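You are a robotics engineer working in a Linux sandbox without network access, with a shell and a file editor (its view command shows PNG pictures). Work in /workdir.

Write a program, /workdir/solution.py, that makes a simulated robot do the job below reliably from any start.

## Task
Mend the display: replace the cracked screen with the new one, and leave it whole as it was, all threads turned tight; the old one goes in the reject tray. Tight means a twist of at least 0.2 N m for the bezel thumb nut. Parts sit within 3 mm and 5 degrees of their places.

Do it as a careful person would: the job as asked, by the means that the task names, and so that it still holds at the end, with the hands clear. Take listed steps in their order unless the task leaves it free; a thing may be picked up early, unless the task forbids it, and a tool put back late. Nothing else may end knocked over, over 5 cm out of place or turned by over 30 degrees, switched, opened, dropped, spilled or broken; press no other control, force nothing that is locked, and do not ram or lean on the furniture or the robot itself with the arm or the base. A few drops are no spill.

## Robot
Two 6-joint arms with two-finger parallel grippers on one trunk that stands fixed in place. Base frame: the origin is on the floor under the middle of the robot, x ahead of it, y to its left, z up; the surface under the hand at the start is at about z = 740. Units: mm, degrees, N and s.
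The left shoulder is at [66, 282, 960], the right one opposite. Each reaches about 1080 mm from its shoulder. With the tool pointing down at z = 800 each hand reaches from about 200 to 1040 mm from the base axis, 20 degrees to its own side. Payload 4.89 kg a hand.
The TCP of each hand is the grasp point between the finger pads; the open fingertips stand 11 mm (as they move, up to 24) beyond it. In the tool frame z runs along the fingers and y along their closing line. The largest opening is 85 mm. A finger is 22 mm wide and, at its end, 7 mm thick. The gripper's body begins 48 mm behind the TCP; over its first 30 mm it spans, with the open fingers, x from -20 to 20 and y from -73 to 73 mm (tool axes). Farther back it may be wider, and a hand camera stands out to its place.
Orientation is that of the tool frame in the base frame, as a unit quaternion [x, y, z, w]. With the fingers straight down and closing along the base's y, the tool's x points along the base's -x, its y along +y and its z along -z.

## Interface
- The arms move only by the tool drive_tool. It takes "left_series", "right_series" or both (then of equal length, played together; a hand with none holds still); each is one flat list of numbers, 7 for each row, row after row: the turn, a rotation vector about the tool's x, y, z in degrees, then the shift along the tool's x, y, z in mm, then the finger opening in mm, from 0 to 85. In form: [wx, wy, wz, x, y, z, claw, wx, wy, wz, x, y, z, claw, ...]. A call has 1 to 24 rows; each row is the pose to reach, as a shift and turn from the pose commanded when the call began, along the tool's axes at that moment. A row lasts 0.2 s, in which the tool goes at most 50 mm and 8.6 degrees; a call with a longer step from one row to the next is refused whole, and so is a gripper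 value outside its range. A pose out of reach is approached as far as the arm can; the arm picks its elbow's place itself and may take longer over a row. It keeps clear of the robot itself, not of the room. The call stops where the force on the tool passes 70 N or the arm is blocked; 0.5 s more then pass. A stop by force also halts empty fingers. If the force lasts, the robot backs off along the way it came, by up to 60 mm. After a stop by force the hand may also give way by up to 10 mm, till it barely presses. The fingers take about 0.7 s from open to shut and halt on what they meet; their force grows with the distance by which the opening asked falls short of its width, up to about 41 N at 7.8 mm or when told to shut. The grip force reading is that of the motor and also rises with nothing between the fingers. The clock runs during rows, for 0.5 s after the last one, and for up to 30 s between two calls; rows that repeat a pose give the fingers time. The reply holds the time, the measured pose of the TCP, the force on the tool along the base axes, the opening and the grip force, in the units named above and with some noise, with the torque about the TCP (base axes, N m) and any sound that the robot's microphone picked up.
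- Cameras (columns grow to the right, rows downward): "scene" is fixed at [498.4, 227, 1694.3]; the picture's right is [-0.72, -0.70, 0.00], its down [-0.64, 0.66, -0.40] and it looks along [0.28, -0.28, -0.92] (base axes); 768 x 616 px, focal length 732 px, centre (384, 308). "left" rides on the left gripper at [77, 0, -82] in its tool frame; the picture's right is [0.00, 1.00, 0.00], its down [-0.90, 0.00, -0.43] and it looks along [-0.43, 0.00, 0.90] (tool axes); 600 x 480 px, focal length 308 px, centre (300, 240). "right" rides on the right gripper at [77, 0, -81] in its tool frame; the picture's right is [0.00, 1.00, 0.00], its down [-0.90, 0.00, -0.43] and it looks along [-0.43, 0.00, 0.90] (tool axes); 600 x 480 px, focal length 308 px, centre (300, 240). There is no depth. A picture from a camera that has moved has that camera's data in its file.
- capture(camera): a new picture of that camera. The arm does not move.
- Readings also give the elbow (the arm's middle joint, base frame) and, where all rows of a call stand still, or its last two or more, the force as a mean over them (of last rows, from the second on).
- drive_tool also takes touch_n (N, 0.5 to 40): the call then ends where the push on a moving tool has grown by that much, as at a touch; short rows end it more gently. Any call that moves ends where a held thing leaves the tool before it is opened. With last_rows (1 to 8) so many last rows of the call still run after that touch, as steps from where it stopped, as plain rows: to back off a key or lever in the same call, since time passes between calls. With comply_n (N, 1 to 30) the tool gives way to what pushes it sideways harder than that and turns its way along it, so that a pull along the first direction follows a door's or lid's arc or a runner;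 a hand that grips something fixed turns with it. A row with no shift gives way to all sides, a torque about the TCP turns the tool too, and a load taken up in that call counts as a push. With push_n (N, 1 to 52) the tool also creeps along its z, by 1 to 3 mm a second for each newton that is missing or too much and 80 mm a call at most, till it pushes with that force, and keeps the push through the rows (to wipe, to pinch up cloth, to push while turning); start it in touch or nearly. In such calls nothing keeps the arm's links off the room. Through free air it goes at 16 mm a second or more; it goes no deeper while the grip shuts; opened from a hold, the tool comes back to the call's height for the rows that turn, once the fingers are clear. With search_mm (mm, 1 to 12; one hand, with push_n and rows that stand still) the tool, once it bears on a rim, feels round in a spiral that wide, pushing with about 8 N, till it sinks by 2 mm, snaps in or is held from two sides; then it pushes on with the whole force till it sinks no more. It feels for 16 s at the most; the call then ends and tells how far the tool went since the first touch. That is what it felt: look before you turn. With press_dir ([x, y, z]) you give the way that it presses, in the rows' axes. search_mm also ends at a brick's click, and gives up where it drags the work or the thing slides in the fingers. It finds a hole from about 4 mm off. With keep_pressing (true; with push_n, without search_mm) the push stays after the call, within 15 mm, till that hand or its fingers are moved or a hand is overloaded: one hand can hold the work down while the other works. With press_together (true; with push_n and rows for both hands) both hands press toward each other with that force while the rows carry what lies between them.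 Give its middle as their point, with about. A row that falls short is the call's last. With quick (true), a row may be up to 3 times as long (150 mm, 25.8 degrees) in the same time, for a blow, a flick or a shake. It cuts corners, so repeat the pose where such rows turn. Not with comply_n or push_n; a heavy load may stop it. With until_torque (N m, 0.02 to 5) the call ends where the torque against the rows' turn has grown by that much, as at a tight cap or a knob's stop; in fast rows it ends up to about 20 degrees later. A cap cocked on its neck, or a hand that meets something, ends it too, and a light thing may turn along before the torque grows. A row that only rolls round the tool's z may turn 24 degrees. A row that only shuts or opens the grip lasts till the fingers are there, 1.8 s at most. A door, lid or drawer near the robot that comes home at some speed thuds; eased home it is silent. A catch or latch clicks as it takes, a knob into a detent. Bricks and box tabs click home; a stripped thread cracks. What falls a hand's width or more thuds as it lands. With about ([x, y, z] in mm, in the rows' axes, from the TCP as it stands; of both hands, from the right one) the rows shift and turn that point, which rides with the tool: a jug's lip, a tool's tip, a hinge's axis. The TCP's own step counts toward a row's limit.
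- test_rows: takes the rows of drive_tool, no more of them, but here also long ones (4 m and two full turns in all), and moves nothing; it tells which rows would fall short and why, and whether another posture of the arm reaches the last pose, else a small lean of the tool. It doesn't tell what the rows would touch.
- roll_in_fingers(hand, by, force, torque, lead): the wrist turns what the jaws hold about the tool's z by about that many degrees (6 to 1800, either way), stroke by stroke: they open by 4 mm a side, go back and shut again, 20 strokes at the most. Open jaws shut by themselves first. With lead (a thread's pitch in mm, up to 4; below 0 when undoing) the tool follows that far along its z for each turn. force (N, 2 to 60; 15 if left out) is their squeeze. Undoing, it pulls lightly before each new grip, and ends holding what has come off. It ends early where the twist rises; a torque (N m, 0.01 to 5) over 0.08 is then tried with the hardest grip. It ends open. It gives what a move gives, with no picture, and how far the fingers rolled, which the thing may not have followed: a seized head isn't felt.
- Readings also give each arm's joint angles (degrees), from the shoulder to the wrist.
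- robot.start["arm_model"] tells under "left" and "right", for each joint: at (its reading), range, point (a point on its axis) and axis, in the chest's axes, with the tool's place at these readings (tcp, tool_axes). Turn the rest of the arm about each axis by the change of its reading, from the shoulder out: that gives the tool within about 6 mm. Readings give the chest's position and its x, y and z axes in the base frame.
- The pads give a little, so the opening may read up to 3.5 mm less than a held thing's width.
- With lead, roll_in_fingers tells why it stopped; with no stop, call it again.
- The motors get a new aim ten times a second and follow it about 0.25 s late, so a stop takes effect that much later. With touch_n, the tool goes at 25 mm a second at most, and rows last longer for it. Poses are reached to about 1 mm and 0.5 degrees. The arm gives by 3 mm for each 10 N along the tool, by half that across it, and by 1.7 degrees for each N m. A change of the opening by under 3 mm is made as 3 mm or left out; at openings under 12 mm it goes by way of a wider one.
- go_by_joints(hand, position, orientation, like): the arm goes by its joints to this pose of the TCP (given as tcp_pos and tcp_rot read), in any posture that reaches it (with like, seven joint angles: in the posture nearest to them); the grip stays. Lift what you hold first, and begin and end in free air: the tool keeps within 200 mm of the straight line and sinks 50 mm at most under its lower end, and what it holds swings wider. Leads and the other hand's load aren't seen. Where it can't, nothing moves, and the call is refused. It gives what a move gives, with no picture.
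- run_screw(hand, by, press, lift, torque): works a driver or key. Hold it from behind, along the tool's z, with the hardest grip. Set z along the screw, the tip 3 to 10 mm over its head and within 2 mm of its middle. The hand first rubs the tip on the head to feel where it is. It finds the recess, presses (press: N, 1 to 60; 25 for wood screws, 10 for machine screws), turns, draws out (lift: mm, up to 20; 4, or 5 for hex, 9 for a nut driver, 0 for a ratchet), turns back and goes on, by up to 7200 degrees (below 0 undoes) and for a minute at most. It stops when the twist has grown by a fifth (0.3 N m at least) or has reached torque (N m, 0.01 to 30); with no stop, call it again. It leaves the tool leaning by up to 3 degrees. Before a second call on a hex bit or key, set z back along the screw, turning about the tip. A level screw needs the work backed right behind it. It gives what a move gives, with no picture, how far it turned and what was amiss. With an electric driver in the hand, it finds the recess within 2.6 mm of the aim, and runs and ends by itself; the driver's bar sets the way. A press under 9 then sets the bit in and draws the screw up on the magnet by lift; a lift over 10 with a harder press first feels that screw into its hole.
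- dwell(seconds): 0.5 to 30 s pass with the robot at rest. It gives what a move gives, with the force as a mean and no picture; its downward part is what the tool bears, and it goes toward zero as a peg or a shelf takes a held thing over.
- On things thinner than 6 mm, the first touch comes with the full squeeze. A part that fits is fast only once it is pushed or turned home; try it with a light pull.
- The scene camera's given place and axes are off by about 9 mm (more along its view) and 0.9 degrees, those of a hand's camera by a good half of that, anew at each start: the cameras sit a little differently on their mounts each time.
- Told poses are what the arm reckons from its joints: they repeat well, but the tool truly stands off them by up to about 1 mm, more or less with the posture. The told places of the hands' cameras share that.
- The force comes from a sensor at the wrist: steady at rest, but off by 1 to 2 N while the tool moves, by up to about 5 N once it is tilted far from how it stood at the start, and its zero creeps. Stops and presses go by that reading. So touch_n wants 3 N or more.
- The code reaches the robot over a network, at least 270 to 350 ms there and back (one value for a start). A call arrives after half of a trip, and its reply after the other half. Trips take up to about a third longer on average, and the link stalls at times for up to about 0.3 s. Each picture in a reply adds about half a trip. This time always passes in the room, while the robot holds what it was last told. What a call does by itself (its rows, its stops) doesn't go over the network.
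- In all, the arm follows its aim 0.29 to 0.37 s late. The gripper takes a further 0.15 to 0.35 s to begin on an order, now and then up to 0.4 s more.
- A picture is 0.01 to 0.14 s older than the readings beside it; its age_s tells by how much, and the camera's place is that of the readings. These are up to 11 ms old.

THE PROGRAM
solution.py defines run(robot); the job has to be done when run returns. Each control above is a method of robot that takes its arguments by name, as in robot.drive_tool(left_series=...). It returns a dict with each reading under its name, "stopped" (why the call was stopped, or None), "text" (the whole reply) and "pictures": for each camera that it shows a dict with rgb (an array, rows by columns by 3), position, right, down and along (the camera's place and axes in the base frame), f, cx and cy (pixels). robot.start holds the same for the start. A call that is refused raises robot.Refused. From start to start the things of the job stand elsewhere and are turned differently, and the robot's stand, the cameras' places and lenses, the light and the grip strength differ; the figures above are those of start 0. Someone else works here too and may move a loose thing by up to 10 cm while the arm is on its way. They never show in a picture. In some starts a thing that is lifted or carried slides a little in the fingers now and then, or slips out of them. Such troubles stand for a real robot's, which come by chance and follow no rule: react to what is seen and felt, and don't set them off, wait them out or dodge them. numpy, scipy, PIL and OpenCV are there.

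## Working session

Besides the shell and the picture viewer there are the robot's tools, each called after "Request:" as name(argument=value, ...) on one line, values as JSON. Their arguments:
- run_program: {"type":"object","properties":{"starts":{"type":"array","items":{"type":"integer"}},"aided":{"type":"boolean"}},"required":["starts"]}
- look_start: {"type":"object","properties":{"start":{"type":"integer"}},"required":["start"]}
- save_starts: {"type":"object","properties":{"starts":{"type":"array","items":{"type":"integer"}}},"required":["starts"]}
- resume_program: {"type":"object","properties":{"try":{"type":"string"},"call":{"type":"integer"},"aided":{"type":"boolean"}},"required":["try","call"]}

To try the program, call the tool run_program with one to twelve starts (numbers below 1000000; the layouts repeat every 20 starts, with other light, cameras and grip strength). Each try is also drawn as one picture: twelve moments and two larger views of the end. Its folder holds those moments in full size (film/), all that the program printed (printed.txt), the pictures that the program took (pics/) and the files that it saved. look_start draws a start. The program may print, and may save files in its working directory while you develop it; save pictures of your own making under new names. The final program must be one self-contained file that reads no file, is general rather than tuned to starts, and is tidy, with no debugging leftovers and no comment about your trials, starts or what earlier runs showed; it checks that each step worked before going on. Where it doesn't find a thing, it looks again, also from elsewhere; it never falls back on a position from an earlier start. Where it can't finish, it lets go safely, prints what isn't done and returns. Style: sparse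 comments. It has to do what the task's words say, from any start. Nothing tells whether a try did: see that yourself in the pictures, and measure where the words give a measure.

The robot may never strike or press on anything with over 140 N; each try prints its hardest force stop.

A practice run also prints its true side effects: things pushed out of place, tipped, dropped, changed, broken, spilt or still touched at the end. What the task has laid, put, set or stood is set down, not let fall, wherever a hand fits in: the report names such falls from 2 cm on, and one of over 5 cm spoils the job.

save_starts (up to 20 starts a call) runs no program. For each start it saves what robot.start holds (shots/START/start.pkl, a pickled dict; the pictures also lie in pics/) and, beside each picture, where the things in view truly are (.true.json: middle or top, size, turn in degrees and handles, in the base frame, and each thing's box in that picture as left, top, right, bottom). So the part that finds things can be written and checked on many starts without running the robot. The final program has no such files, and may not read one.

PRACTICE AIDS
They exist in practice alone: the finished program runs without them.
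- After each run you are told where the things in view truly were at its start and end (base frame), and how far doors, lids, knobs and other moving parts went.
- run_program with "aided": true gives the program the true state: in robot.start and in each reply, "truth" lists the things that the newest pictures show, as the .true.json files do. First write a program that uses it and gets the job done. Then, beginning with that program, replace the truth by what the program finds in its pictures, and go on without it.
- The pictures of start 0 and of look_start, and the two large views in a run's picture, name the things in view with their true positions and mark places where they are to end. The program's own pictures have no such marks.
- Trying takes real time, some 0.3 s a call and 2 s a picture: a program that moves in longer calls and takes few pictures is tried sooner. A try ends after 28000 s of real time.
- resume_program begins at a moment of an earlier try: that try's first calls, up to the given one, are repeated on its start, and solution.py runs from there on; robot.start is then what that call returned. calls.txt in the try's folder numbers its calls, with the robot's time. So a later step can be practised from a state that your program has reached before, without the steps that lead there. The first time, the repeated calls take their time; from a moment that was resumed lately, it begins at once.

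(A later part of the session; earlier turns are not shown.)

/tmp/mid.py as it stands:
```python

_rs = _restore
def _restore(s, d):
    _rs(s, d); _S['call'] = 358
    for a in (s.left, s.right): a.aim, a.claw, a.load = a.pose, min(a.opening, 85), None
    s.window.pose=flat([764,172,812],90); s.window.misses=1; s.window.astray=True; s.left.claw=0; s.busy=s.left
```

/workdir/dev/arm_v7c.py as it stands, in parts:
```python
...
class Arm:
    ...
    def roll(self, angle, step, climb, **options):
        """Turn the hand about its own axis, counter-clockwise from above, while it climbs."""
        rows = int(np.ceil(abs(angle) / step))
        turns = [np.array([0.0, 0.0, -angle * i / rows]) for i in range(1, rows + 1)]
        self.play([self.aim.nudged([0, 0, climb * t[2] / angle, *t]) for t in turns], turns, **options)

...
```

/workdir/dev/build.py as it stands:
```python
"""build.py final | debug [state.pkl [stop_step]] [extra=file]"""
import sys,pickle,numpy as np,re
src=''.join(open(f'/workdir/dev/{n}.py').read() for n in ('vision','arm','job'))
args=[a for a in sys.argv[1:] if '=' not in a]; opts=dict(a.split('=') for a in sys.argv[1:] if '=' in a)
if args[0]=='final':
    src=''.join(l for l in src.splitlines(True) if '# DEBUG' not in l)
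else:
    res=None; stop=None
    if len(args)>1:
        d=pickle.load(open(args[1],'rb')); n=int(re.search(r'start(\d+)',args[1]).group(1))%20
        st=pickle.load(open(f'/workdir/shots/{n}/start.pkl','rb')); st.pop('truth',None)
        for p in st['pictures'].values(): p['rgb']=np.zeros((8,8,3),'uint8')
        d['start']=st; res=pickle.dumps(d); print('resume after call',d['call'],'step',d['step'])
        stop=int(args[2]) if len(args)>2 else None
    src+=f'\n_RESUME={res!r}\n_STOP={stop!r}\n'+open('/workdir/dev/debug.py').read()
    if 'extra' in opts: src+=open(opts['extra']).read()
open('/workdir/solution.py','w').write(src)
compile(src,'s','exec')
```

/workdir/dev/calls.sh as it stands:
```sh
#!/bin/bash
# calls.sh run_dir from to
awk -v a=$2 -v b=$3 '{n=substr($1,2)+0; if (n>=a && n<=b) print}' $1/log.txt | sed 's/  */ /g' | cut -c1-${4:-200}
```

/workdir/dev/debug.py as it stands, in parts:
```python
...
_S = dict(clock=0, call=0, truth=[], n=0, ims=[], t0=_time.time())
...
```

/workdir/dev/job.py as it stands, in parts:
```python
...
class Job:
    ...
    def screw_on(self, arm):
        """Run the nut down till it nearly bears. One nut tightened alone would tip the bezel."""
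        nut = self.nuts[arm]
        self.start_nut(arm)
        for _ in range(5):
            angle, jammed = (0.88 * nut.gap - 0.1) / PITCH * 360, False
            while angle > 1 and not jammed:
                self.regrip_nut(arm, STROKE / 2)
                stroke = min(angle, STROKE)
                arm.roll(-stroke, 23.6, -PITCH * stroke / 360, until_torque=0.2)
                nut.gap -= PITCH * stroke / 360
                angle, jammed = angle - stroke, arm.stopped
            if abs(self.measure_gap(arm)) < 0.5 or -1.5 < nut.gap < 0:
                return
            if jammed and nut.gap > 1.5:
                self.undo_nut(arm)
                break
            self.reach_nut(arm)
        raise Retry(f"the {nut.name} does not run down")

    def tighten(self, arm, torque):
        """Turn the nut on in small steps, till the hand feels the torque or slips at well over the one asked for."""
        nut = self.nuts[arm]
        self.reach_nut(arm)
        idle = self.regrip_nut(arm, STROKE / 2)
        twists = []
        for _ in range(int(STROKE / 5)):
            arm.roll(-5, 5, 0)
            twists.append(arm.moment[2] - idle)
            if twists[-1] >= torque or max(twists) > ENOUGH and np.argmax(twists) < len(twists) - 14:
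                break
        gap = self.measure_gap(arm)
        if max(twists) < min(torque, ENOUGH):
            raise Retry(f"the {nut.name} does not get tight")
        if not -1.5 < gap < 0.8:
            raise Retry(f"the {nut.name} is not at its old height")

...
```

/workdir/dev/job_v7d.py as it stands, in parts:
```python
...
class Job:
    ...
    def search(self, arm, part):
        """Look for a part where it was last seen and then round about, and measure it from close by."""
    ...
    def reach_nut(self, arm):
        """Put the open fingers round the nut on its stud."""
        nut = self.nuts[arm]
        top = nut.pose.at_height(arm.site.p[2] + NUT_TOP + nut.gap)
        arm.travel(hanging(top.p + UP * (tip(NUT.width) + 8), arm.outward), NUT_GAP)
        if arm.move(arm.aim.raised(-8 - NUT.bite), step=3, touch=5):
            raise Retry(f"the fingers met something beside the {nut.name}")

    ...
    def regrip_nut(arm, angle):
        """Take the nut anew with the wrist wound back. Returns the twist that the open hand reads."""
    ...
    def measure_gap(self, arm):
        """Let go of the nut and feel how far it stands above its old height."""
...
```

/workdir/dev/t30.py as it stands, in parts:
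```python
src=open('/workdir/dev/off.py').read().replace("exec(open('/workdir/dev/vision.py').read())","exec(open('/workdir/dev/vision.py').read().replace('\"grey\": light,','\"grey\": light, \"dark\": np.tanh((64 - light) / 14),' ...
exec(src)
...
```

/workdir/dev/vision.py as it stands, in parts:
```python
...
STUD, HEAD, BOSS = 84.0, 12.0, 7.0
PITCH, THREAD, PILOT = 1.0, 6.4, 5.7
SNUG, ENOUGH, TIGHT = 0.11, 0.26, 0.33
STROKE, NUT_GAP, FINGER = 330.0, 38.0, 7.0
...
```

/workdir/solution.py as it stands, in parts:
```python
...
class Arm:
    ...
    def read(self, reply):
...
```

```bash
cd /workdir; cat > dev/twist.py <<'E'
import sys,re
for f in sys.argv[1:]:
    print('==',f); on=False; row=[]
    for l in open(f+'/log.txt'):
        if 'STEP' in l:
            if row: print('   ',' '.join(row)); row=[]
            on = on or 'screw_on' in l
            if on: print(l.strip())
        elif on and ' gap ' in l: row.append('| gap '+l.split()[-1]+'\n    ')
        elif on and 'claw 0 ' in l and re.search(r'open 2\d',l):
            m=re.search(r' h (\S+) .*F \[([^\]]*)\] M \[([^\]]*)\]',l)
            row.append(f"{float(m[1]):.0f}:{m[3].split()[2]}"+('*' if 'stopped' in l else ''))
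    print('   ',' '.join(row))
E
python dev/twist.py runs/033_start55 runs/033_start45 runs/029_start108 runs/030_start111
```

```text
== runs/033_start55
[290 633s] STEP left screw_on
    90:-0.01 90:-0.02 90:-0.03 90:-0.02 90:-0.02 90:-0.01 90:-0.01* 334:-0.03 4:-0.01 334:-0.03 4:0.01 334:-0.03 4:0.01 334:-0.03 4:-0.01 334:-0.03 4:-0.03 334:-0.02 4:0. 334:-0.03 323:0. | gap 0.4
    
[342 752s] STEP right screw_on
    270:0.02 270:0. 270:0. 270:-0.01 270:-0.01 270:-0.01 270:0.02* 367:0.01 37:0.02 367:0.01 37:0.04 367:0.02 37:0.01 367:0. 37:0.03 367:0.01 37:0.01 367:0.01 37:0. 367:-0.01 356:0.04 | gap 0.5
     367:0.01 288:-0.11* | gap 0.4
    
[421 974s] STEP right tighten 0.11
    368:0.03 363:0.16 | gap 0.5
    
[434 998s] STEP left tighten 0.33
    334:0. 329:0.01 324:0. 319:0. 314:0. 309:-0.01 304:0.01 299:0.01 294:0.03 289:0.04 284:0.05 279:0.08 274:0.12 270:0.17 265:0.23 260:0.13 254:0.08 250:0.24 245:0.31 | gap 0.4
    
[464 1048s] STEP right tighten 0.33
    368:0.02 363:0.2 358:0.2 353:0.31 348:0.44 | gap 0.4
    
[479 1078s] STEP left tighten 0.33
    334:-0.03 330:0.37 | gap 0.3
    
== runs/033_start45
[335 737s] STEP left screw_on
    90:0.02 90:-0.01 90:-0.01 90:-0.01 90:-0.01 90:0. 90:0.01* 335:0.02 5:0.04 335:0.01 5:0.03 335:0.01 5:0.03 335:0.02 5:0.03 335:0.01 5:0.02 335:0.01 5:0.04 335:0.02 324:0.03 | gap 0.5
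     335:0.01 213:0.04 | gap 0.3
    
[398 884s] STEP right screw_on
    270:0.04 270:0.01 270:0.02 270:0. 270:0.01 270:0.02 270:0.04* 366:0.03 36:0.05 366:0.02 36:0.04 366:0.02 36:0.05 366:0.01 36:0.05 366:0.02 36:0.04 366:0.03 36:0.05 366:0.02 354:0.06 | gap 0.5
     366:0.03 278:-0.18* | gap 0.3
    
[461 1026s] STEP right tighten 0.11
    366:0.05 362:0.33 | gap 0.4
    
[474 1051s] STEP left tighten 0.33
    335:-0.01 330:0.04 325:0.03 320:0.04 315:0.05 310:0.05 305:0.03 300:0.05 295:0.06 290:0.05 285:0.08 280:0.07 275:0.08 270:0.09 265:0.1 260:0.1 255:0.14 250:0.12 245:0.08 240:0.05 235:0.16 230:0.18 226:0.21 220:0.24 215:0.29 210:0.3 206:0.28 201:0.37 | gap 0.0
    
[512 1113s] STEP right tighten 0.33
    366:0. 362:0.36 | gap 0.4
    
[524 1140s] STEP left tighten 0.33
    335:-0.02 330:0.18 325:0.06 320:0.31 316:0.38 | gap -0.1
    
== runs/029_start108
[478 1020s] STEP left screw_on
    90:0.01 90:-0.02 90:-0.02 90:-0.02 90:0. 90:0. 90:-0.01* 334:0.01 4:0.02 334:-0.01 4:0.01 334:0. 4:0.02 334:0.01 4:0.01 334:0.01 4:0.01 334:-0.01 4:0.03 334:0. 322:0.01 | gap 0.3
    
[532 1149s] STEP right screw_on
    270:0.01 270:0. 270:0. 270:-0.01 270:-0.01 270:0. 270:0.04* 369:-0.01 39:0.03 369:-0.01 39:0.02 369:-0.01 39:0.04 369:0.01 39:0.02 369:0.01 39:0.02 369:0. 39:0.04 369:0.01 357:0.03 | gap 0.3
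    
[584 1273s] STEP right tighten 0.11
    369:0. 364:0.02 359:0.03 354:0.04 349:0.04 344:0.06 339:0.04 334:0.04 329:0.03 324:0.04 319:0.04 314:0.04 309:0.04 304:0.05 299:0.04 294:0.04 289:0.04 284:0.05 279:0.05 274:0.05 269:0.06 264:0.05 259:0.05 254:0.06 249:0.05 244:0.05 239:0.05 234:0.05 229:0.04 224:0.05 219:0.07 214:0.05 209:0.07 204:0.07 199:0.06 194:0.06 189:0.08 184:0.09 179:0.1 174:0.08 169:0.09 164:0.09 159:0.1 154:0.12 | gap -0.1
    
[639 1351s] STEP left tighten 0.33
    333:-0.03 328:0.03 324:0.03 319:0.01 313:0.03 308:0.02 303:0.02 298:0.02 294:0.04 288:0.08 284:0.06 279:0.09 274:0.16 268:0.09 264:0.22 259:0.27 254:0.34 | gap 0.1
    
[667 1403s] STEP right tighten 0.33
    369:0.01 364:0.15 359:0.18 354:0.18 349:0.25 344:0.26 339:0.29 334:0.28 330:0.3 324:0.23 319:0.13 314:0.13 310:0.32 305:0.36 | gap -0.3
    
[691 1446s] STEP left tighten 0.33
    334:0. 329:0.3 324:0.22 318:0.07 314:0.14 308:0.19 304:0.43 | gap 0.4
    
== runs/030_start111
[427 996s] STEP left screw_on
    90:0.03 90:0.02 90:0.01 90:0.01 90:0.03 180:0.03 180:0. 180:0. 180:0.01 142:0. 271:0.02 271:0. 261:0.16 261:0.19 261:0.2* 269:0.04 269:0.04 262:0.29 262:0.26 262:0.28* 90:0.05 90:0.03 90:0.03 90:0.05 90:0.04 90:0.02 90:0.04* 335:0.02 5:0.06 335:0. 5:0.04 335:0. 5:0.06 335:0.02 5:0.05 335:0. 5:0.06 335:0.01 5:0.06 335:0.02 323:0.04 | gap 0.4
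    
[573 1368s] STEP right screw_on
    270:0. 270:-0.01 270:-0.01 270:0. 270:-0.01 180:0.01 180:-0.01 180:-0.01 180:0.01 218:-0.01 88:0.06 88:0.03 85:-0.1 85:-0.04 85:-0.06* 87:0.08 87:0.07 86:-0.02 86:-0.09 86:-0.01* 270:0.01 270:-0.01 270:-0.01 270:0. 270:-0.02 270:0. 270:-0.01* 366:0. 36:0. 366:0. 36:0.02 366:0. 36:0.02 366:-0.01 36:0.02 366:-0.01 36:0.03 366:0. 36:0.03 366:0. 354:0.03 | gap 0.6
     366:0.01 212:0.05 | gap -0.1
    
[733 1762s] STEP right tighten 0.11
    366:0.02 361:0.06 356:0.05 351:0.05 346:0.06 341:0.07 336:0.06 331:0.07 326:0.08 321:0.08 316:0.1 311:0.13 | gap 0.1
    
[756 1798s] STEP left tighten 0.33
    335:0.07 330:0.08 325:0.05 320:0.08 315:0.07 310:0.05 305:0.08 300:0.06 295:0.07 290:0.09 285:0.1 280:0.18 275:0.13 270:0.25 265:0.29 260:0.26 255:0.18 250:0.16 245:0.32 240:0.41 | gap 0.6
    
[787 1851s] STEP right tighten 0.33
    366:-0.01 361:0.15 356:0.15 351:0.18 346:0.19 342:0.25 337:0.27 332:0.3 327:0.29 322:0.32 317:0.24 311:0.17 306:0.15 302:0.36 | gap -0.2
    
[811 1891s] STEP left tighten 0.33
    334:0.03 330:0.36 326:0.46 | gap 0.4
    
```

```bash
cd /workdir; ls dev; cat dev/mid.sh; ls runs | sed 's/_start.*//' | uniq -c | tr '\n' ' '; grep -n "STATE" runs/033_start45/log.txt | tail -4;  grep -n "STATE" runs/033_start55/log.txt | tail -4; tail -5 runs/033_start45/calls.txt; tail -25 dev/debug.py | head -0; tail -8 dev/debug.py
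```

```text
arm.py
arm_v2.py
arm_v3.py
arm_v4.py
arm_v6.py
arm_v7a.py
arm_v7b.py
arm_v7c.py
brief.sh
build.py
calls.sh
cases.py
crop.py
debug.py
dims.py
drops.py
final_v6.py
final_v7.py
job.py
job_v2.py
job_v3.py
job_v4.py
job_v6.py
job_v7a.py
job_v7b.py
job_v7c.py
job_v7d.py
lib0.py
m0.npy
meas.py
mid.sh
mont.py
nutcases.py
off.py
sum.sh
t1.py
t10.py
t11.py
t12.py
t13.py
t14.py
t15.py
t16.py
t17.py
t18.py
t19.py
t2.py
t20.py
t21.py
t22.py
t23.py
t24.py
t25.py
t26.py
t27.py
t28.py
t29.py
t3.py
t30.py
t31.py
t32.py
t33.py
t34.py
t35.py
t36.py
t37.py
t38.py
t39.py
t4.py
t40.py
t41.py
t42.py
t43.py
t44.py
t45.py
t46.py
t47.py
t48.py
t49.py
t5.py
t50.py
t6.py
t7.py
t8.py
t9.py
twist.py
util.py
vision.py
vision_old.py
vision_v2.py
vision_v3.py
vision_v4.py
vision_v5.py
vision_v6.py
vision_v7a.py
vision_v7b.py
vision_v7c.py
x_drop.py
x_tight.py
#!/bin/bash
# mid.sh state.pkl stop call 'python statements with s = job'
cat > /tmp/mid.py <<EOF

_rs = _restore
def _restore(s, d):
    _rs(s, d); _S['call'] = $3
    for a in (s.left, s.right): a.aim, a.claw, a.load = a.pose, min(a.opening, 85), None
    $4
EOF
python /workdir/dev/build.py debug $1 $2 extra=/tmp/mid.py
      1 002       1 003       1 004       1 005       1 006       3 007       2 008       3 009       6 010       1 011      12 012       3 013       4 014      10 015      10 016       6 017       1 018       1 019       1 020       1 021      12 022      12 023       3 024       1 025      12 026       1 027       1 028      12 029      12 030      12 031      12 032       3 033 581:[461 1026s] STATE 12
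597:[474 1051s] STATE 13
638:[512 1113s] STATE 14
653:[524 1140s] STATE 15
530:[421 974s] STATE 12
546:[434 998s] STATE 13
579:[464 1048s] STATE 14
597:[479 1078s] STATE 15
539 1175.6 s drive_tool
540 1177.1 s drive_tool
541 1178.7 s drive_tool
542 1180.7 s drive_tool
543 1184.5 s drive_tool
        pics = dict(robot.start.get('pictures', {}))
        r.start = dict(d['start'], **{k: v for k, v in robot.start.items() if k.startswith(('left_', 'right_', 'stopped'))})
        _wrap(Job, '__init__', lambda _, s, rob: _restore(s, d))
    try:
        _run(r)
    except Exception:
        _tb.print_exc(); log(_tb.format_exc())
    print('sim', _S['clock'], 'real', round(_time.time() - _S['t0']), 'calls', _S['call'])
```

```bash
cd /workdir; cat dev/x_tight.py; grep -l "UNDO\|undo test\|TT" runs/*/log.txt 2>/dev/null | head; for r in runs/00[2-9]_* runs/01[0-9]_* runs/02[0-8]_*; do if grep -q "x_tight\|_tight_test\|def _tt" $r/solution.py 2>/dev/null; then echo $r; fi; done; ls -la dev/x_tight.py; ls -ld runs/00[2-9]_* | awk '{print $6,$7,$8,$9}'; dev/calls.sh runs/033_start45 43 56 200 | grep -v spot
```

```text
def _height(s, arm):
    nut = hanging(arm.site.at([0, STUD * arm.side, NUT_TOP + tip(0)]), arm.outward)
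    if arm.claw == 0 and arm.opening > 5: arm.set_claw(NUT_GAP)
    arm.move(arm.aim.at_height(nut.p[2] + 12))
    arm.move(nut.raised(12), 0)
    arm.move(nut.raised(-5), step=2, touch=4)
    arm.lift(-1)
    h = arm.pose.p[2] - nut.p[2]
    log('HEIGHT', arm.name, round(h, 2), arm.force)
    arm.lift(12)
    return h
def _onto(s, arm, h):
    arm.travel(arm.site.at([0, STUD * arm.side, NUT_TOP + tip(26) + 10]), arm.outward, NUT_GAP)
    arm.move(arm.aim.raised(-10 - NUT.bite + h), step=3, touch=5)
def _spin(s, arm, total):
    while total > 1:
        a = min(total, STROKE); s.regrip_nut(arm, STROKE / 2)
        arm.roll(-a, 23.6, -a / 360, until_torque=0.15); total -= a
        if arm.stopped: log('SPIN STOP', total); break
def _creep(s, arm, limit, step, n=40):
    s.regrip_nut(arm, STROKE / 2); arm.feel(); h0 = arm.heading
    for i in range(n):
        goal = arm.aim.nudged([0, 0, 0, 0, 0, step]); arm.play([goal] * 3)
        log('CREEP', arm.name, round(h0 - arm.heading, 1), arm.moment[2], arm.force[2], arm.opening)
        if arm.moment[2] > limit: break
    arm.set_claw(NUT_GAP); arm.feel(); log('OPEN', arm.moment)
def _exp(robot):
    s = Job(robot); L, R = s.left, s.right
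    _spin(s, L, 5 * 330); h = _height(s, L); _onto(s, L, h); _spin(s, L, (h - 0.25) * 360); hl = _height(s, L)
    s.retire(L)
    s.start_nut(R)
    _spin(s, R, 5 * 330); h = _height(s, R); _onto(s, R, h); _spin(s, R, (h - 0.25) * 360); h = _height(s, R)
    _onto(s, R, h); _creep(s, R, 0.12, 8); _height(s, R); s.retire(R)
    _onto(s, L, hl); _creep(s, L, 0.35, 8); _height(s, L); s.retire(L)
    _onto(s, R, 0); _creep(s, R, 0.35, 3); _height(s, R); s.retire(R)
    _onto(s, L, 0); _creep(s, L, 0.35, 3); _height(s, L); s.retire(L)
    _onto(s, R, 0); _creep(s, R, 2.0, 6, 30); _height(s, R); s.retire(R)
_run = _exp
-rw-r--r-- 1 agent agent 1930 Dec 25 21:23 dev/x_tight.py
Dec 25 19:01 runs/002_start0
Dec 25 19:03 runs/003_start0
Dec 25 19:11 runs/004_start0
Dec 25 19:26 runs/005_start0
Dec 25 19:35 runs/006_start0
Dec 25 19:47 runs/007_start0
Dec 25 19:47 runs/007_start3
Dec 25 19:47 runs/007_start5
Dec 25 20:17 runs/008_start0
Dec 25 20:13 runs/008_start14
Dec 25 20:42 runs/009_start0
Dec 25 20:32 runs/009_start14
Dec 25 20:33 runs/009_start9
[43 93s] r 1 claw 12.0 tcp [763.1 -9.1 840.4] err [-0.12 -0.09 -0.02] h 270.1 tilt 0.2 F [-0.12 -0.11 -0.48] M [ 0.01 -0.02 -0.02] open 12.1 
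[44 95s] r 5 claw 12.0 tcp [763. -9.2 865.1] err [-0.21 -0.19 -0.32] h 270.1 tilt 0.2 F [-0.16 0.02 -0.32] M [-0.03 -0.03 0. ] open 12.1 
[45 96s] r 4 claw 85 tcp [763.4 46.3 865.7] err [0.09 0.32 0.02] h 270.1 tilt 0.4 F [0.25 0.28 0.22] M [-0.04 0.03 0. ] open 85.1 
[46 96s] level nut [763.1 -8.9 805.7] yaw 90.05 tilt 0.00 sup 0.75
[47 99s] r 4 claw 38.0 tcp [763.3 -8.9 837.2] err [ 0.24 0.03 -0.02] h 270.1 tilt 0.2 F [ 0.03 -0.02 0.05] M [-0.04 -0.03 0.01] open 37.6 
[48 102s] r 8 {'touch_n': 5} claw 38.0 tcp [763. -9. 814.9] err [-0.11 -0.07 -0.31] h 270.1 tilt 0.2 F [ 0.4 -0.2 0.3] M [0.02 0.07 0. ] open 37.6 
[49 104s] r 3 claw 38.0 tcp [763.1 -9. 815. ] err [-0.01 -0.07 -0.21] h 270.1 tilt 0.2 F [ 0.25 -0.13 0.31] M [ 0.05 0.05 -0.01] open 37.6 
[50 106s] r 10 claw 38.0 tcp [763. -9.1 814.8] err [-0.11 -0.17 -0.41] h 35.8 tilt 0.2 F [ 0.3 -0.3 -0.3] M [ 0.03 0.03 -0.01] open 37.6 
[51 108s] r 1 claw 0 tcp [763. -9.1 814.9] err [-0.11 -0.17 -0.31] h 35.8 tilt 0.3 F [ 0.42 -0.05 -0.46] M [ 0.03 0.08 -0.01] open 25.6 
[52 112s] r 14 claw 0 tcp [763.2 -9. 815.7] err [ 0.09 -0.08 -0.43] h 365.5 tilt 0.1 F [-0.4 -0.2 0.2] M [ 0.03 -0.06 -0.03] open 25.6 
[53 114s] r 1 claw 38.0 tcp [763.2 -9. 815.7] err [ 0.09 -0.08 -0.43] h 365.6 tilt 0.1 F [-0.22 0.05 0.02] M [-0.02 -0.01 -0.01] open 38.3 
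[54 118s] r 15 claw 38.0 tcp [763. -8.6 815.5] err [-0.11 0.32 -0.63] h 35.5 tilt 0.3 F [ 0.5 0. -0.8] M [-0.01 0.08 0. ] open 38.3 
[55 120s] r 1 claw 0 tcp [763.1 -8.8 815.6] err [-0.01 0.12 -0.53] h 35.5 tilt 0.3 F [ 0.65 -0.52 -0.09] M [ 0.06 0.09 -0.01] open 25.6 
[56 123s] r 14 claw 0 tcp [763.3 -9. 816.6] err [ 0.19 -0.08 -0.45] h 365.6 tilt 0.2 F [ 0.3 0. -0.9] M [ 0.03 0.04 -0.03] open 25.6 
```

```bash
cd /workdir; cat > dev/x_undo.py <<'E'

def _creep(s, arm, step, n, limit=0.6):
    out = []; h0 = arm.heading
    for i in range(n):
        arm.roll(step, abs(step), step / 360)
        out.append(f'{arm.heading - h0:.0f}:{arm.moment[2] - _S["idle"]:.2f}')
        if abs(arm.moment[2] - _S['idle']) > limit: break
    print(arm.name, 'undo' if step > 0 else 'tighten', ' '.join(out))
def _test(s, arm):
    s.reach_nut(arm)
    _S['idle'] = s.regrip_nut(arm, 0)
    _creep(s, arm, 3, 24)
    _S['idle'] = s.regrip_nut(arm, 100)
    _creep(s, arm, -3, 50, 0.5)
    print('gap', s.measure_gap(arm))
_rs = _restore
def _restore(s, d):
    _rs(s, d)
    s.steps = lambda: [('a', lambda arm: _test(s, arm), s.right), ('b', lambda arm: _test(s, arm), s.left)]
E
python dev/build.py debug runs/033_start45/state_02.pkl extra=dev/x_undo.py
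```

```text
resume after call 42 step 2
```

Request:
resume_program(try="runs/033_start45", call=42, aided=true)

```text
start 45: the program ran to its end; ended at 332 s after 179 calls; force stops 0; side effects: none; picture: runs/034_start45/film.png
truly, at the start (base frame, mm): new screen middle [703.0, -185.0, 763.0], turned -90.0 degrees; display window middle [763.0, 75.0, 779.0], turned -90.0 degrees; display bezel middle [763.0, 75.0, 777.0], turned -90.0 degrees; bezel thumb nut middle [763.0, 159.0, 796.0], turned -90.0 degrees; bezel thumb nut middle [763.0, -9.0, 796.0], turned -90.0 degrees; cracked screen middle [763.0, 75.0, 772.0], turned -90.0 degrees; reject tray top [843.0, -185.0, 754.0], turned -90.0 degrees; reject tray middle [843.0, -185.0, 763.0], turned -90.0 degrees; display housing middle [763.0, 75.0, 774.0], turned -90.0 degrees; display work board middle [803.0, 75.0, 766.0], turned -90.0 degrees
truly, at the end (base frame, mm): new screen middle [703.0, -185.0, 763.0], turned -90.0 degrees; display window middle [763.0, 75.0, 779.0], turned -91.0 degrees; display bezel middle [763.0, 75.0, 777.0], turned -91.0 degrees; bezel thumb nut middle [764.0, 159.0, 795.0], turned -158.0 degrees; bezel thumb nut middle [762.0, -9.0, 795.0], turned -161.0 degrees; cracked screen middle [763.0, 75.0, 772.0], turned -91.0 degrees; reject tray top [843.0, -185.0, 754.0], turned -90.0 degrees; reject tray middle [843.0, -185.0, 763.0], turned -90.0 degrees; display housing middle [763.0, 75.0, 774.0], turned -91.0 degrees; display work board middle [803.0, 75.0, 766.0], turned -90.0 degrees
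right undo 3:-0.07 6:-0.06 9:-0.07 12:-0.07 15:-0.05 18:-0.06 21:-0.04 24:-0.05 27:-0.05 30:-0.05 33:-0.05 36:-0.03 39:-0.05 42:-0.05 45:-0.05 48:-0.04 51:-0.06 54:-0.05 57:-0.03 60:-0.04 63:-0.04 66:-0.04 69:-0.04 72:-0.03
right tighten -3:0.06 -6:0.05 -9:0.04 -12:0.06 -14:0.05 -18:0.05 -21:0.07 -24:0.06 -26:0.05 -30:0.07 -33:0.07 -36:0.06 -39:0.06 -42:0.07 -45:0.06 -48:0.07 -51:0.07 -54:0.09 -57:0.08 -60:0.08 -63:0.09 -66:0.10 -69:0.10 -72:0.09 -75:0.11 -78:0.12 -81:0.12 -84:0.13 -87:0.14 -90:0.14 -93:0.15 -96:0.18 -98:0.15 -101:0.18 -104:0.19 -107:0.23 -110:0.20 -113:0.22 -116:0.23 -120:0.25 -122:0.26 -125:0.29 -128:0.29 -131:0.31 -134:0.36 -137:0.39 -140:0.36 -143:0.39 -146:0.42 -150:0.27
gap -0.1999999999999318
left undo 3:-0.12 6:-0.11 9:-0.13 12:-0.11 15:-0.11 18:-0.09 21:-0.09 24:-0.12 27:-0.09 30:-0.08 33:-0.08 36:-0.07 39:-0.09 42:-0.07 45:-0.10 48:-0.08 51:-0.07 54:-0.08 57:-0.08 60:-0.08 63:-0.08 66:-0.09 69:-0.07 72:-0.08
left tighten -3:0.07 -6:0.08 -9:0.06 -12:0.06 -15:0.07 -18:0.07 -20:0.08 -24:0.08 -26:0.06 -30:0.08 -33:0.08 -36:0.08 -38:0.08 -42:0.10 -45:0.10 -48:0.10 -51:0.11 -54:0.10 -57:0.12 -60:0.12 -63:0.11 -66:0.12 -68:0.11 -72:0.16 -75:0.14 -78:0.15 -80:0.15 -83:0.20 -86:0.17 -89:0.17 -92:0.23 -95:0.21 -98:0.21 -101:0.23 -104:0.25 -107:0.25 -111:0.28 -113:0.29 -116:0.30 -119:0.33 -122:0.35 -125:0.36 -128:0.38 -131:0.42 -134:0.45 -137:0.46 -140:0.44 -143:0.45 -146:0.53
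gap 0.0
The display is mended.
sim 331.5 real 663 calls 221
```

```bash
cd /workdir; python dev/build.py debug runs/033_start45/state_15.pkl extra=dev/x_undo.py
```

```text
resume after call 524 step 15
```

Request:
resume_program(try="runs/033_start45", call=524, aided=true)

```text
start 45: the program ran to its end; ended at 1330 s after 138 calls; force stops 0; side effects: none; picture: runs/035_start45/film.png
truly, at the start (base frame, mm): new screen middle [703.0, -185.0, 763.0], turned -90.0 degrees; display window middle [763.0, 75.0, 779.0], turned -90.0 degrees; display bezel middle [763.0, 75.0, 777.0], turned -90.0 degrees; bezel thumb nut middle [763.0, 159.0, 796.0], turned -90.0 degrees; bezel thumb nut middle [763.0, -9.0, 796.0], turned -90.0 degrees; cracked screen middle [763.0, 75.0, 772.0], turned -90.0 degrees; reject tray top [843.0, -185.0, 754.0], turned -90.0 degrees; reject tray middle [843.0, -185.0, 763.0], turned -90.0 degrees; display housing middle [763.0, 75.0, 774.0], turned -90.0 degrees; display work board middle [803.0, 75.0, 766.0], turned -90.0 degrees
truly, at the end (base frame, mm): new screen middle [763.0, 75.0, 772.0], turned -90.0 degrees; display window middle [762.0, 75.0, 779.0], turned -91.0 degrees; display bezel middle [762.0, 75.0, 777.0], turned -91.0 degrees; bezel thumb nut middle [764.0, 159.0, 795.0], turned 71.0 degrees; bezel thumb nut middle [762.0, -9.0, 796.0], turned 36.0 degrees; cracked screen middle [843.0, -185.0, 758.0], turned -90.0 degrees; reject tray top [843.0, -185.0, 754.0], turned -90.0 degrees; reject tray middle [843.0, -185.0, 763.0], turned -90.0 degrees; display housing middle [763.0, 75.0, 774.0], turned -91.0 degrees; display work board middle [803.0, 75.0, 766.0], turned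 -90.0 degrees
right undo 3:-0.16 6:-0.11 9:-0.05 12:-0.17 14:-0.25 17:-0.26 21:-0.22 24:-0.17 27:-0.14 30:-0.11 33:-0.10 36:-0.09 39:-0.07 42:-0.06 45:-0.05 48:-0.03 51:-0.05 54:-0.05 57:-0.04 60:-0.04 63:-0.04 66:-0.05 69:-0.03 72:-0.06
right tighten -3:0.03 -6:0.05 -9:0.06 -12:0.04 -15:0.06 -18:0.06 -21:0.06 -24:0.06 -27:0.08 -30:0.07 -33:0.10 -36:0.11 -39:0.12 -42:0.14 -45:0.18 -48:0.22 -50:0.25 -53:0.27 -56:0.30 -59:0.38 -62:0.39 -65:0.42 -68:0.43 -71:0.49 -74:0.51
gap 0.3000000000000682
left undo 3:-0.23 5:-0.24 9:-0.23 11:-0.21 14:-0.25 17:-0.18 21:-0.17 24:-0.13 26:-0.16 30:-0.12 33:-0.12 36:-0.12 39:-0.10 42:-0.12 44:-0.11 48:-0.10 51:-0.10 54:-0.10 57:-0.09 60:-0.08 63:-0.09 66:-0.08 69:-0.06 72:-0.07
left tighten -3:0.06 -6:0.08 -9:0.07 -12:0.07 -15:0.10 -18:0.08 -21:0.08 -24:0.09 -27:0.10 -30:0.10 -33:0.13 -36:0.12 -38:0.12 -42:0.14 -44:0.13 -47:0.20 -50:0.19 -53:0.26 -56:0.29 -59:0.28 -62:0.31 -66:0.33 -68:0.29 -71:0.36 -74:0.39 -77:0.42 -80:0.36 -83:0.38 -86:0.43 -89:0.46 -92:0.46 -95:0.49 -98:0.51
gap -0.39999999999997726
The display is mended.
sim 1329.4 real 2001 calls 662
```

```bash
cd /workdir; cp dev/final_v7.py solution.py; ls runs/032_start55/pics | grep png | tr '\n' ' '; echo; grep capture runs/032_start55/calls.txt | cut -d' ' -f1,2 | tail -85 | tr '\n' ';'
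```

```text
000_left.png 000_right.png 000_scene.png 003_left.png 007_left.png 010_left.png 012_left.png 015_left.png 017_left.png 019_left.png 030_right.png 034_right.png 037_right.png 039_right.png 042_right.png 044_right.png 047_right.png 058_right.png 104_right.png 106_right.png 116_left.png 158_left.png 161_left.png 169_left.png 171_left.png 181_left.png 185_left.png 187_left.png 195_left.png 197_left.png 206_left.png 212_left.png 222_left.png 225_left.png 227_left.png 236_right.png 238_right.png 247_right.png 253_right.png 255_right.png 262_right.png 264_right.png 272_right.png 277_right.png 279_right.png 287_right.png 296_right.png 299_right.png 301_right.png 302_right.png 303_right.png 305_right.png 312_right.png 314_right.png 316_right.png 319_right.png 328_right.png 330_right.png 332_right.png 340_right.png 343_left.png 345_left.png 355_left.png 357_left.png 359_left.png 363_left.png 372_left.png 374_left.png 376_left.png 385_left.png 387_left.png 391_left.png 398_left.png 400_left.png 402_left.png 414_left.png 416_left.png 458_right.png 460_right.png 462_right.png 464_right.png 466_right.png 468_right.png 471_right.png 473_right.png 475_right.png 483_right.png 485_right.png 487_right.png 489_right.png 492_right.png 494_right.png 496_right.png 498_right.png 500_right.png 502_right.png 504_right.png 513_right.png 515_right.png 517_right.png 519_right.png 521_right.png 523_right.png 526_right.png 528_right.png 530_right.png 532_right.png 534_right.png 536_right.png 538_right.png 541_right.png 543_right.png 545_right.png 547_right.png 549_right.png 551_right.png 553_right.png 555_right.png 557_right.png 559_right.png 562_right.png 564_right.png 566_right.png 568_right.png 570_right.png 572_right.png 575_right.png 577_right.png 579_right.png 581_right.png 583_right.png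 585_right.png 587_right.png 589_right.png 591_right.png 593_right.png 596_right.png 598_right.png 600_right.png 602_right.png 604_right.png 606_right.png 608_right.png 610_right.png 626_right.png 628_right.png 630_right.png 647_right.png 649_right.png 651_right.png 660_right.png 662_right.png 
327 708.6;329 713.6;338 729.9;340 735.3;343 746.7;350 760.1;352 762.3;354 764.7;365 784.1;367 788.9;407 890.7;409 893.1;411 895.2;413 897.6;415 900.2;417 912.8;419 924.5;421 927.0;423 929.6;431 963.3;433 966.1;435 968.5;437 971.1;439 984.3;441 994.5;443 1003.4;445 1015.6;447 1025.9;449 1028.3;451 1030.9;459 1065.8;461 1068.5;463 1070.9;465 1073.5;467 1087.3;469 1099.2;471 1108.6;473 1119.8;475 1130.6;477 1133.0;479 1135.6;481 1149.2;483 1159.4;485 1170.6;487 1173.1;489 1175.6;491 1188.2;493 1197.6;495 1207.4;497 1217.7;499 1220.6;501 1223.0;503 1225.6;505 1240.1;507 1251.2;509 1260.1;511 1271.8;513 1282.7;515 1292.8;517 1305.4;519 1315.0;521 1323.9;523 1333.5;525 1336.3;527 1338.7;529 1341.4;531 1352.8;533 1363.4;535 1372.4;537 1382.9;539 1385.3;541 1387.8;543 1400.6;545 1411.2;547 1421.0;549 1423.4;551 1426.1;566 1475.5;568 1478.0;570 1480.6;586 1538.0;588 1540.8;590 1543.5;599 1572.0;601 1576.8;
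```

```bash
cd /workdir; python - <<'E'
from PIL import Image, ImageDraw
def mont(ns,out,cols=6,sc=0.5):
    w,h=int(600*sc),int(480*sc)
    W=Image.new('RGB',(cols*w,((len(ns)+cols-1)//cols)*h))
    for k,n in enumerate(ns):
        i=Image.open(f'runs/032_start55/pics/{n}_right.png').convert('RGB').resize((w,h),Image.LANCZOS); ImageDraw.Draw(i).text((3,3),str(n),fill='yellow'); W.paste(i,((k%cols)*w,(k//cols)*h))
    W.save(out)
mont([238,247,253,255,262,264,272,277,279,287,296,299,458,460,462,464,466,471,473,475,483,485,487,500],'/tmp/a.png')
mont([502,504,513,515,517,532,534,536,606,608,610,626,628,630,647,649,651,660],'/tmp/b.png')
E
```

```text
(no output)
```

View /tmp/a.png

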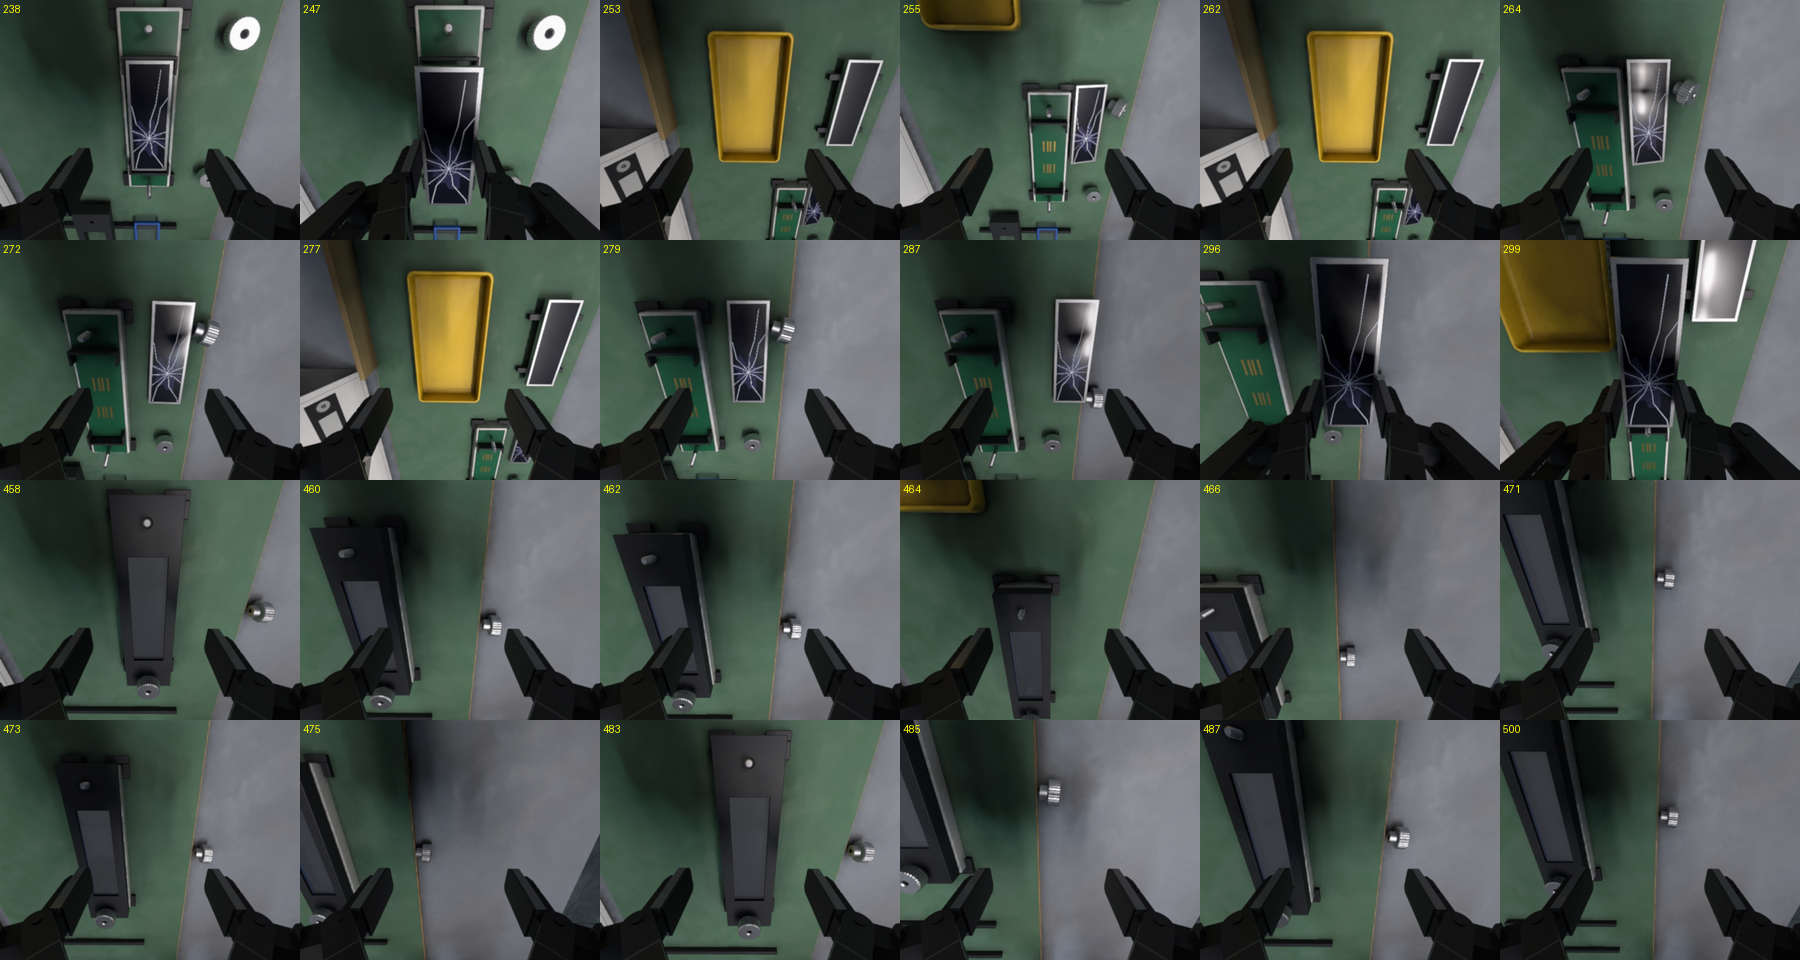

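View /tmp/b.png

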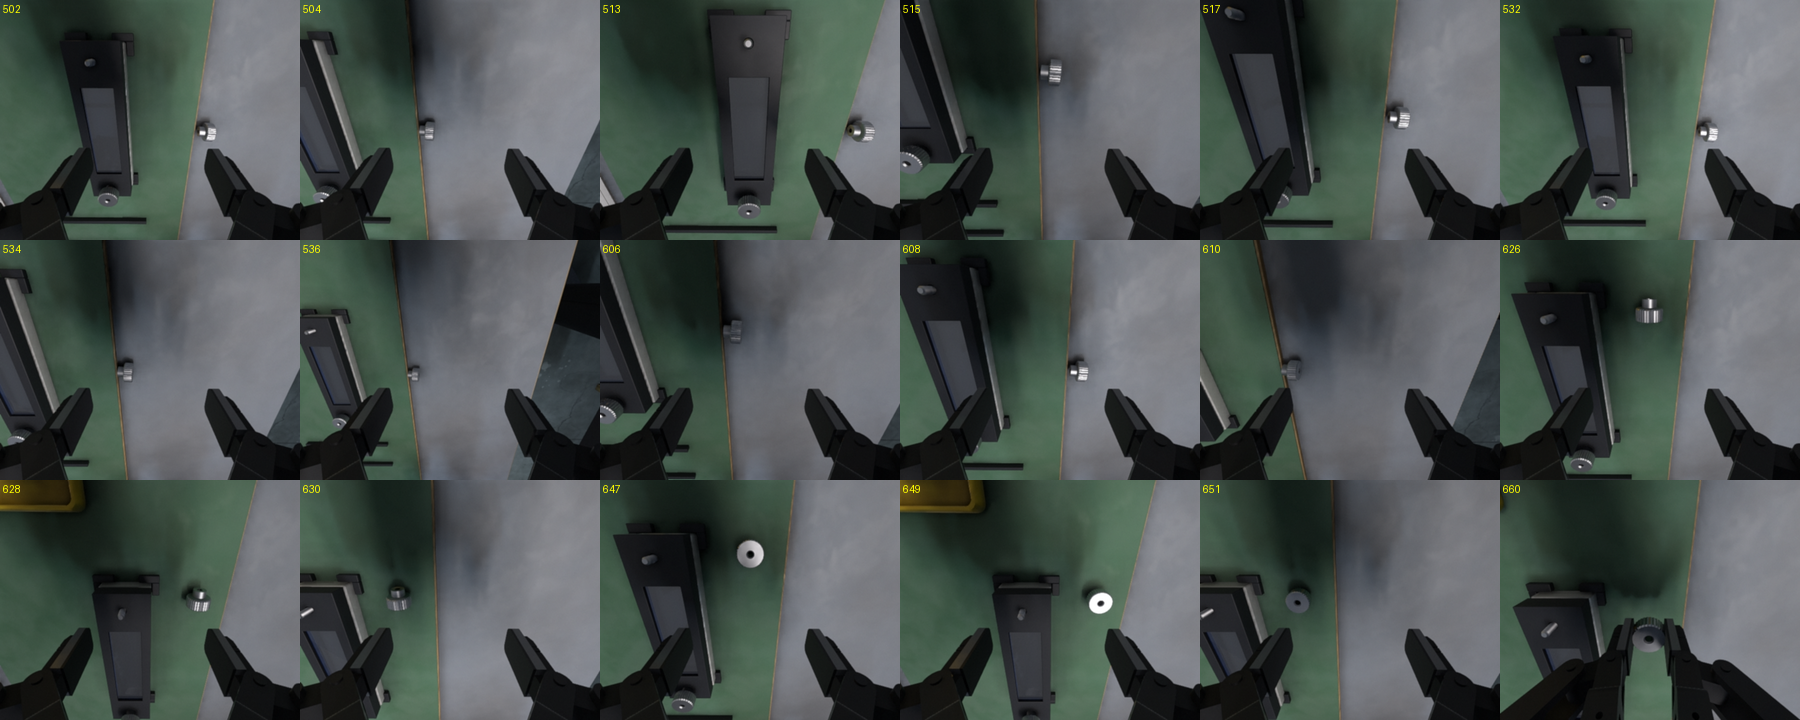

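```bash
cd /workdir; python - <<'E'
p='dev/job.py'; s=open(p).read()
old='''            if abs(self.measure_gap(arm)) < 0.5 or -1.5 < nut.gap < 0:
                return
            if jammed and nut.gap > 1.5:
'''
new='''            if -SEATED < self.measure_gap(arm) < (SEATED if jammed else 0.5):
                return
            if jammed and nut.gap > 0:
'''
assert old in s; s=s.replace(old,new)
old='        if not -1.5 < gap < 0.8:\n'
assert old in s; s=s.replace(old,'        if abs(gap) > SEATED:\n')
open(p,'w').write(s)
p='dev/vision.py'; s=open(p).read()
old='PITCH, THREAD, PILOT = 1.0, 6.4, 5.7\n'
assert old in s; s=s.replace(old,'PITCH, THREAD, PILOT, SEATED = 1.0, 6.4, 5.7, 1.5\n')
open(p,'w').write(s)
E
python dev/build.py final; cp solution.py dev/final_v8.py; diff dev/final_v7.py solution.py; md5sum solution.py
```

```text
16c16
< PITCH, THREAD, PILOT = 1.0, 6.4, 5.7
---
> PITCH, THREAD, PILOT, SEATED = 1.0, 6.4, 5.7, 1.5
1265c1265
<             if abs(self.measure_gap(arm)) < 0.5 or -1.5 < nut.gap < 0:
---
>             if -SEATED < self.measure_gap(arm) < (SEATED if jammed else 0.5):
1267c1267
<             if jammed and nut.gap > 1.5:
---
>             if jammed and nut.gap > 0:
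1287c1287
<         if not -1.5 < gap < 0.8:
---
>         if abs(gap) > SEATED:
3129ed2ac4ddc0cf0870ba0119f5418b  solution.py
```

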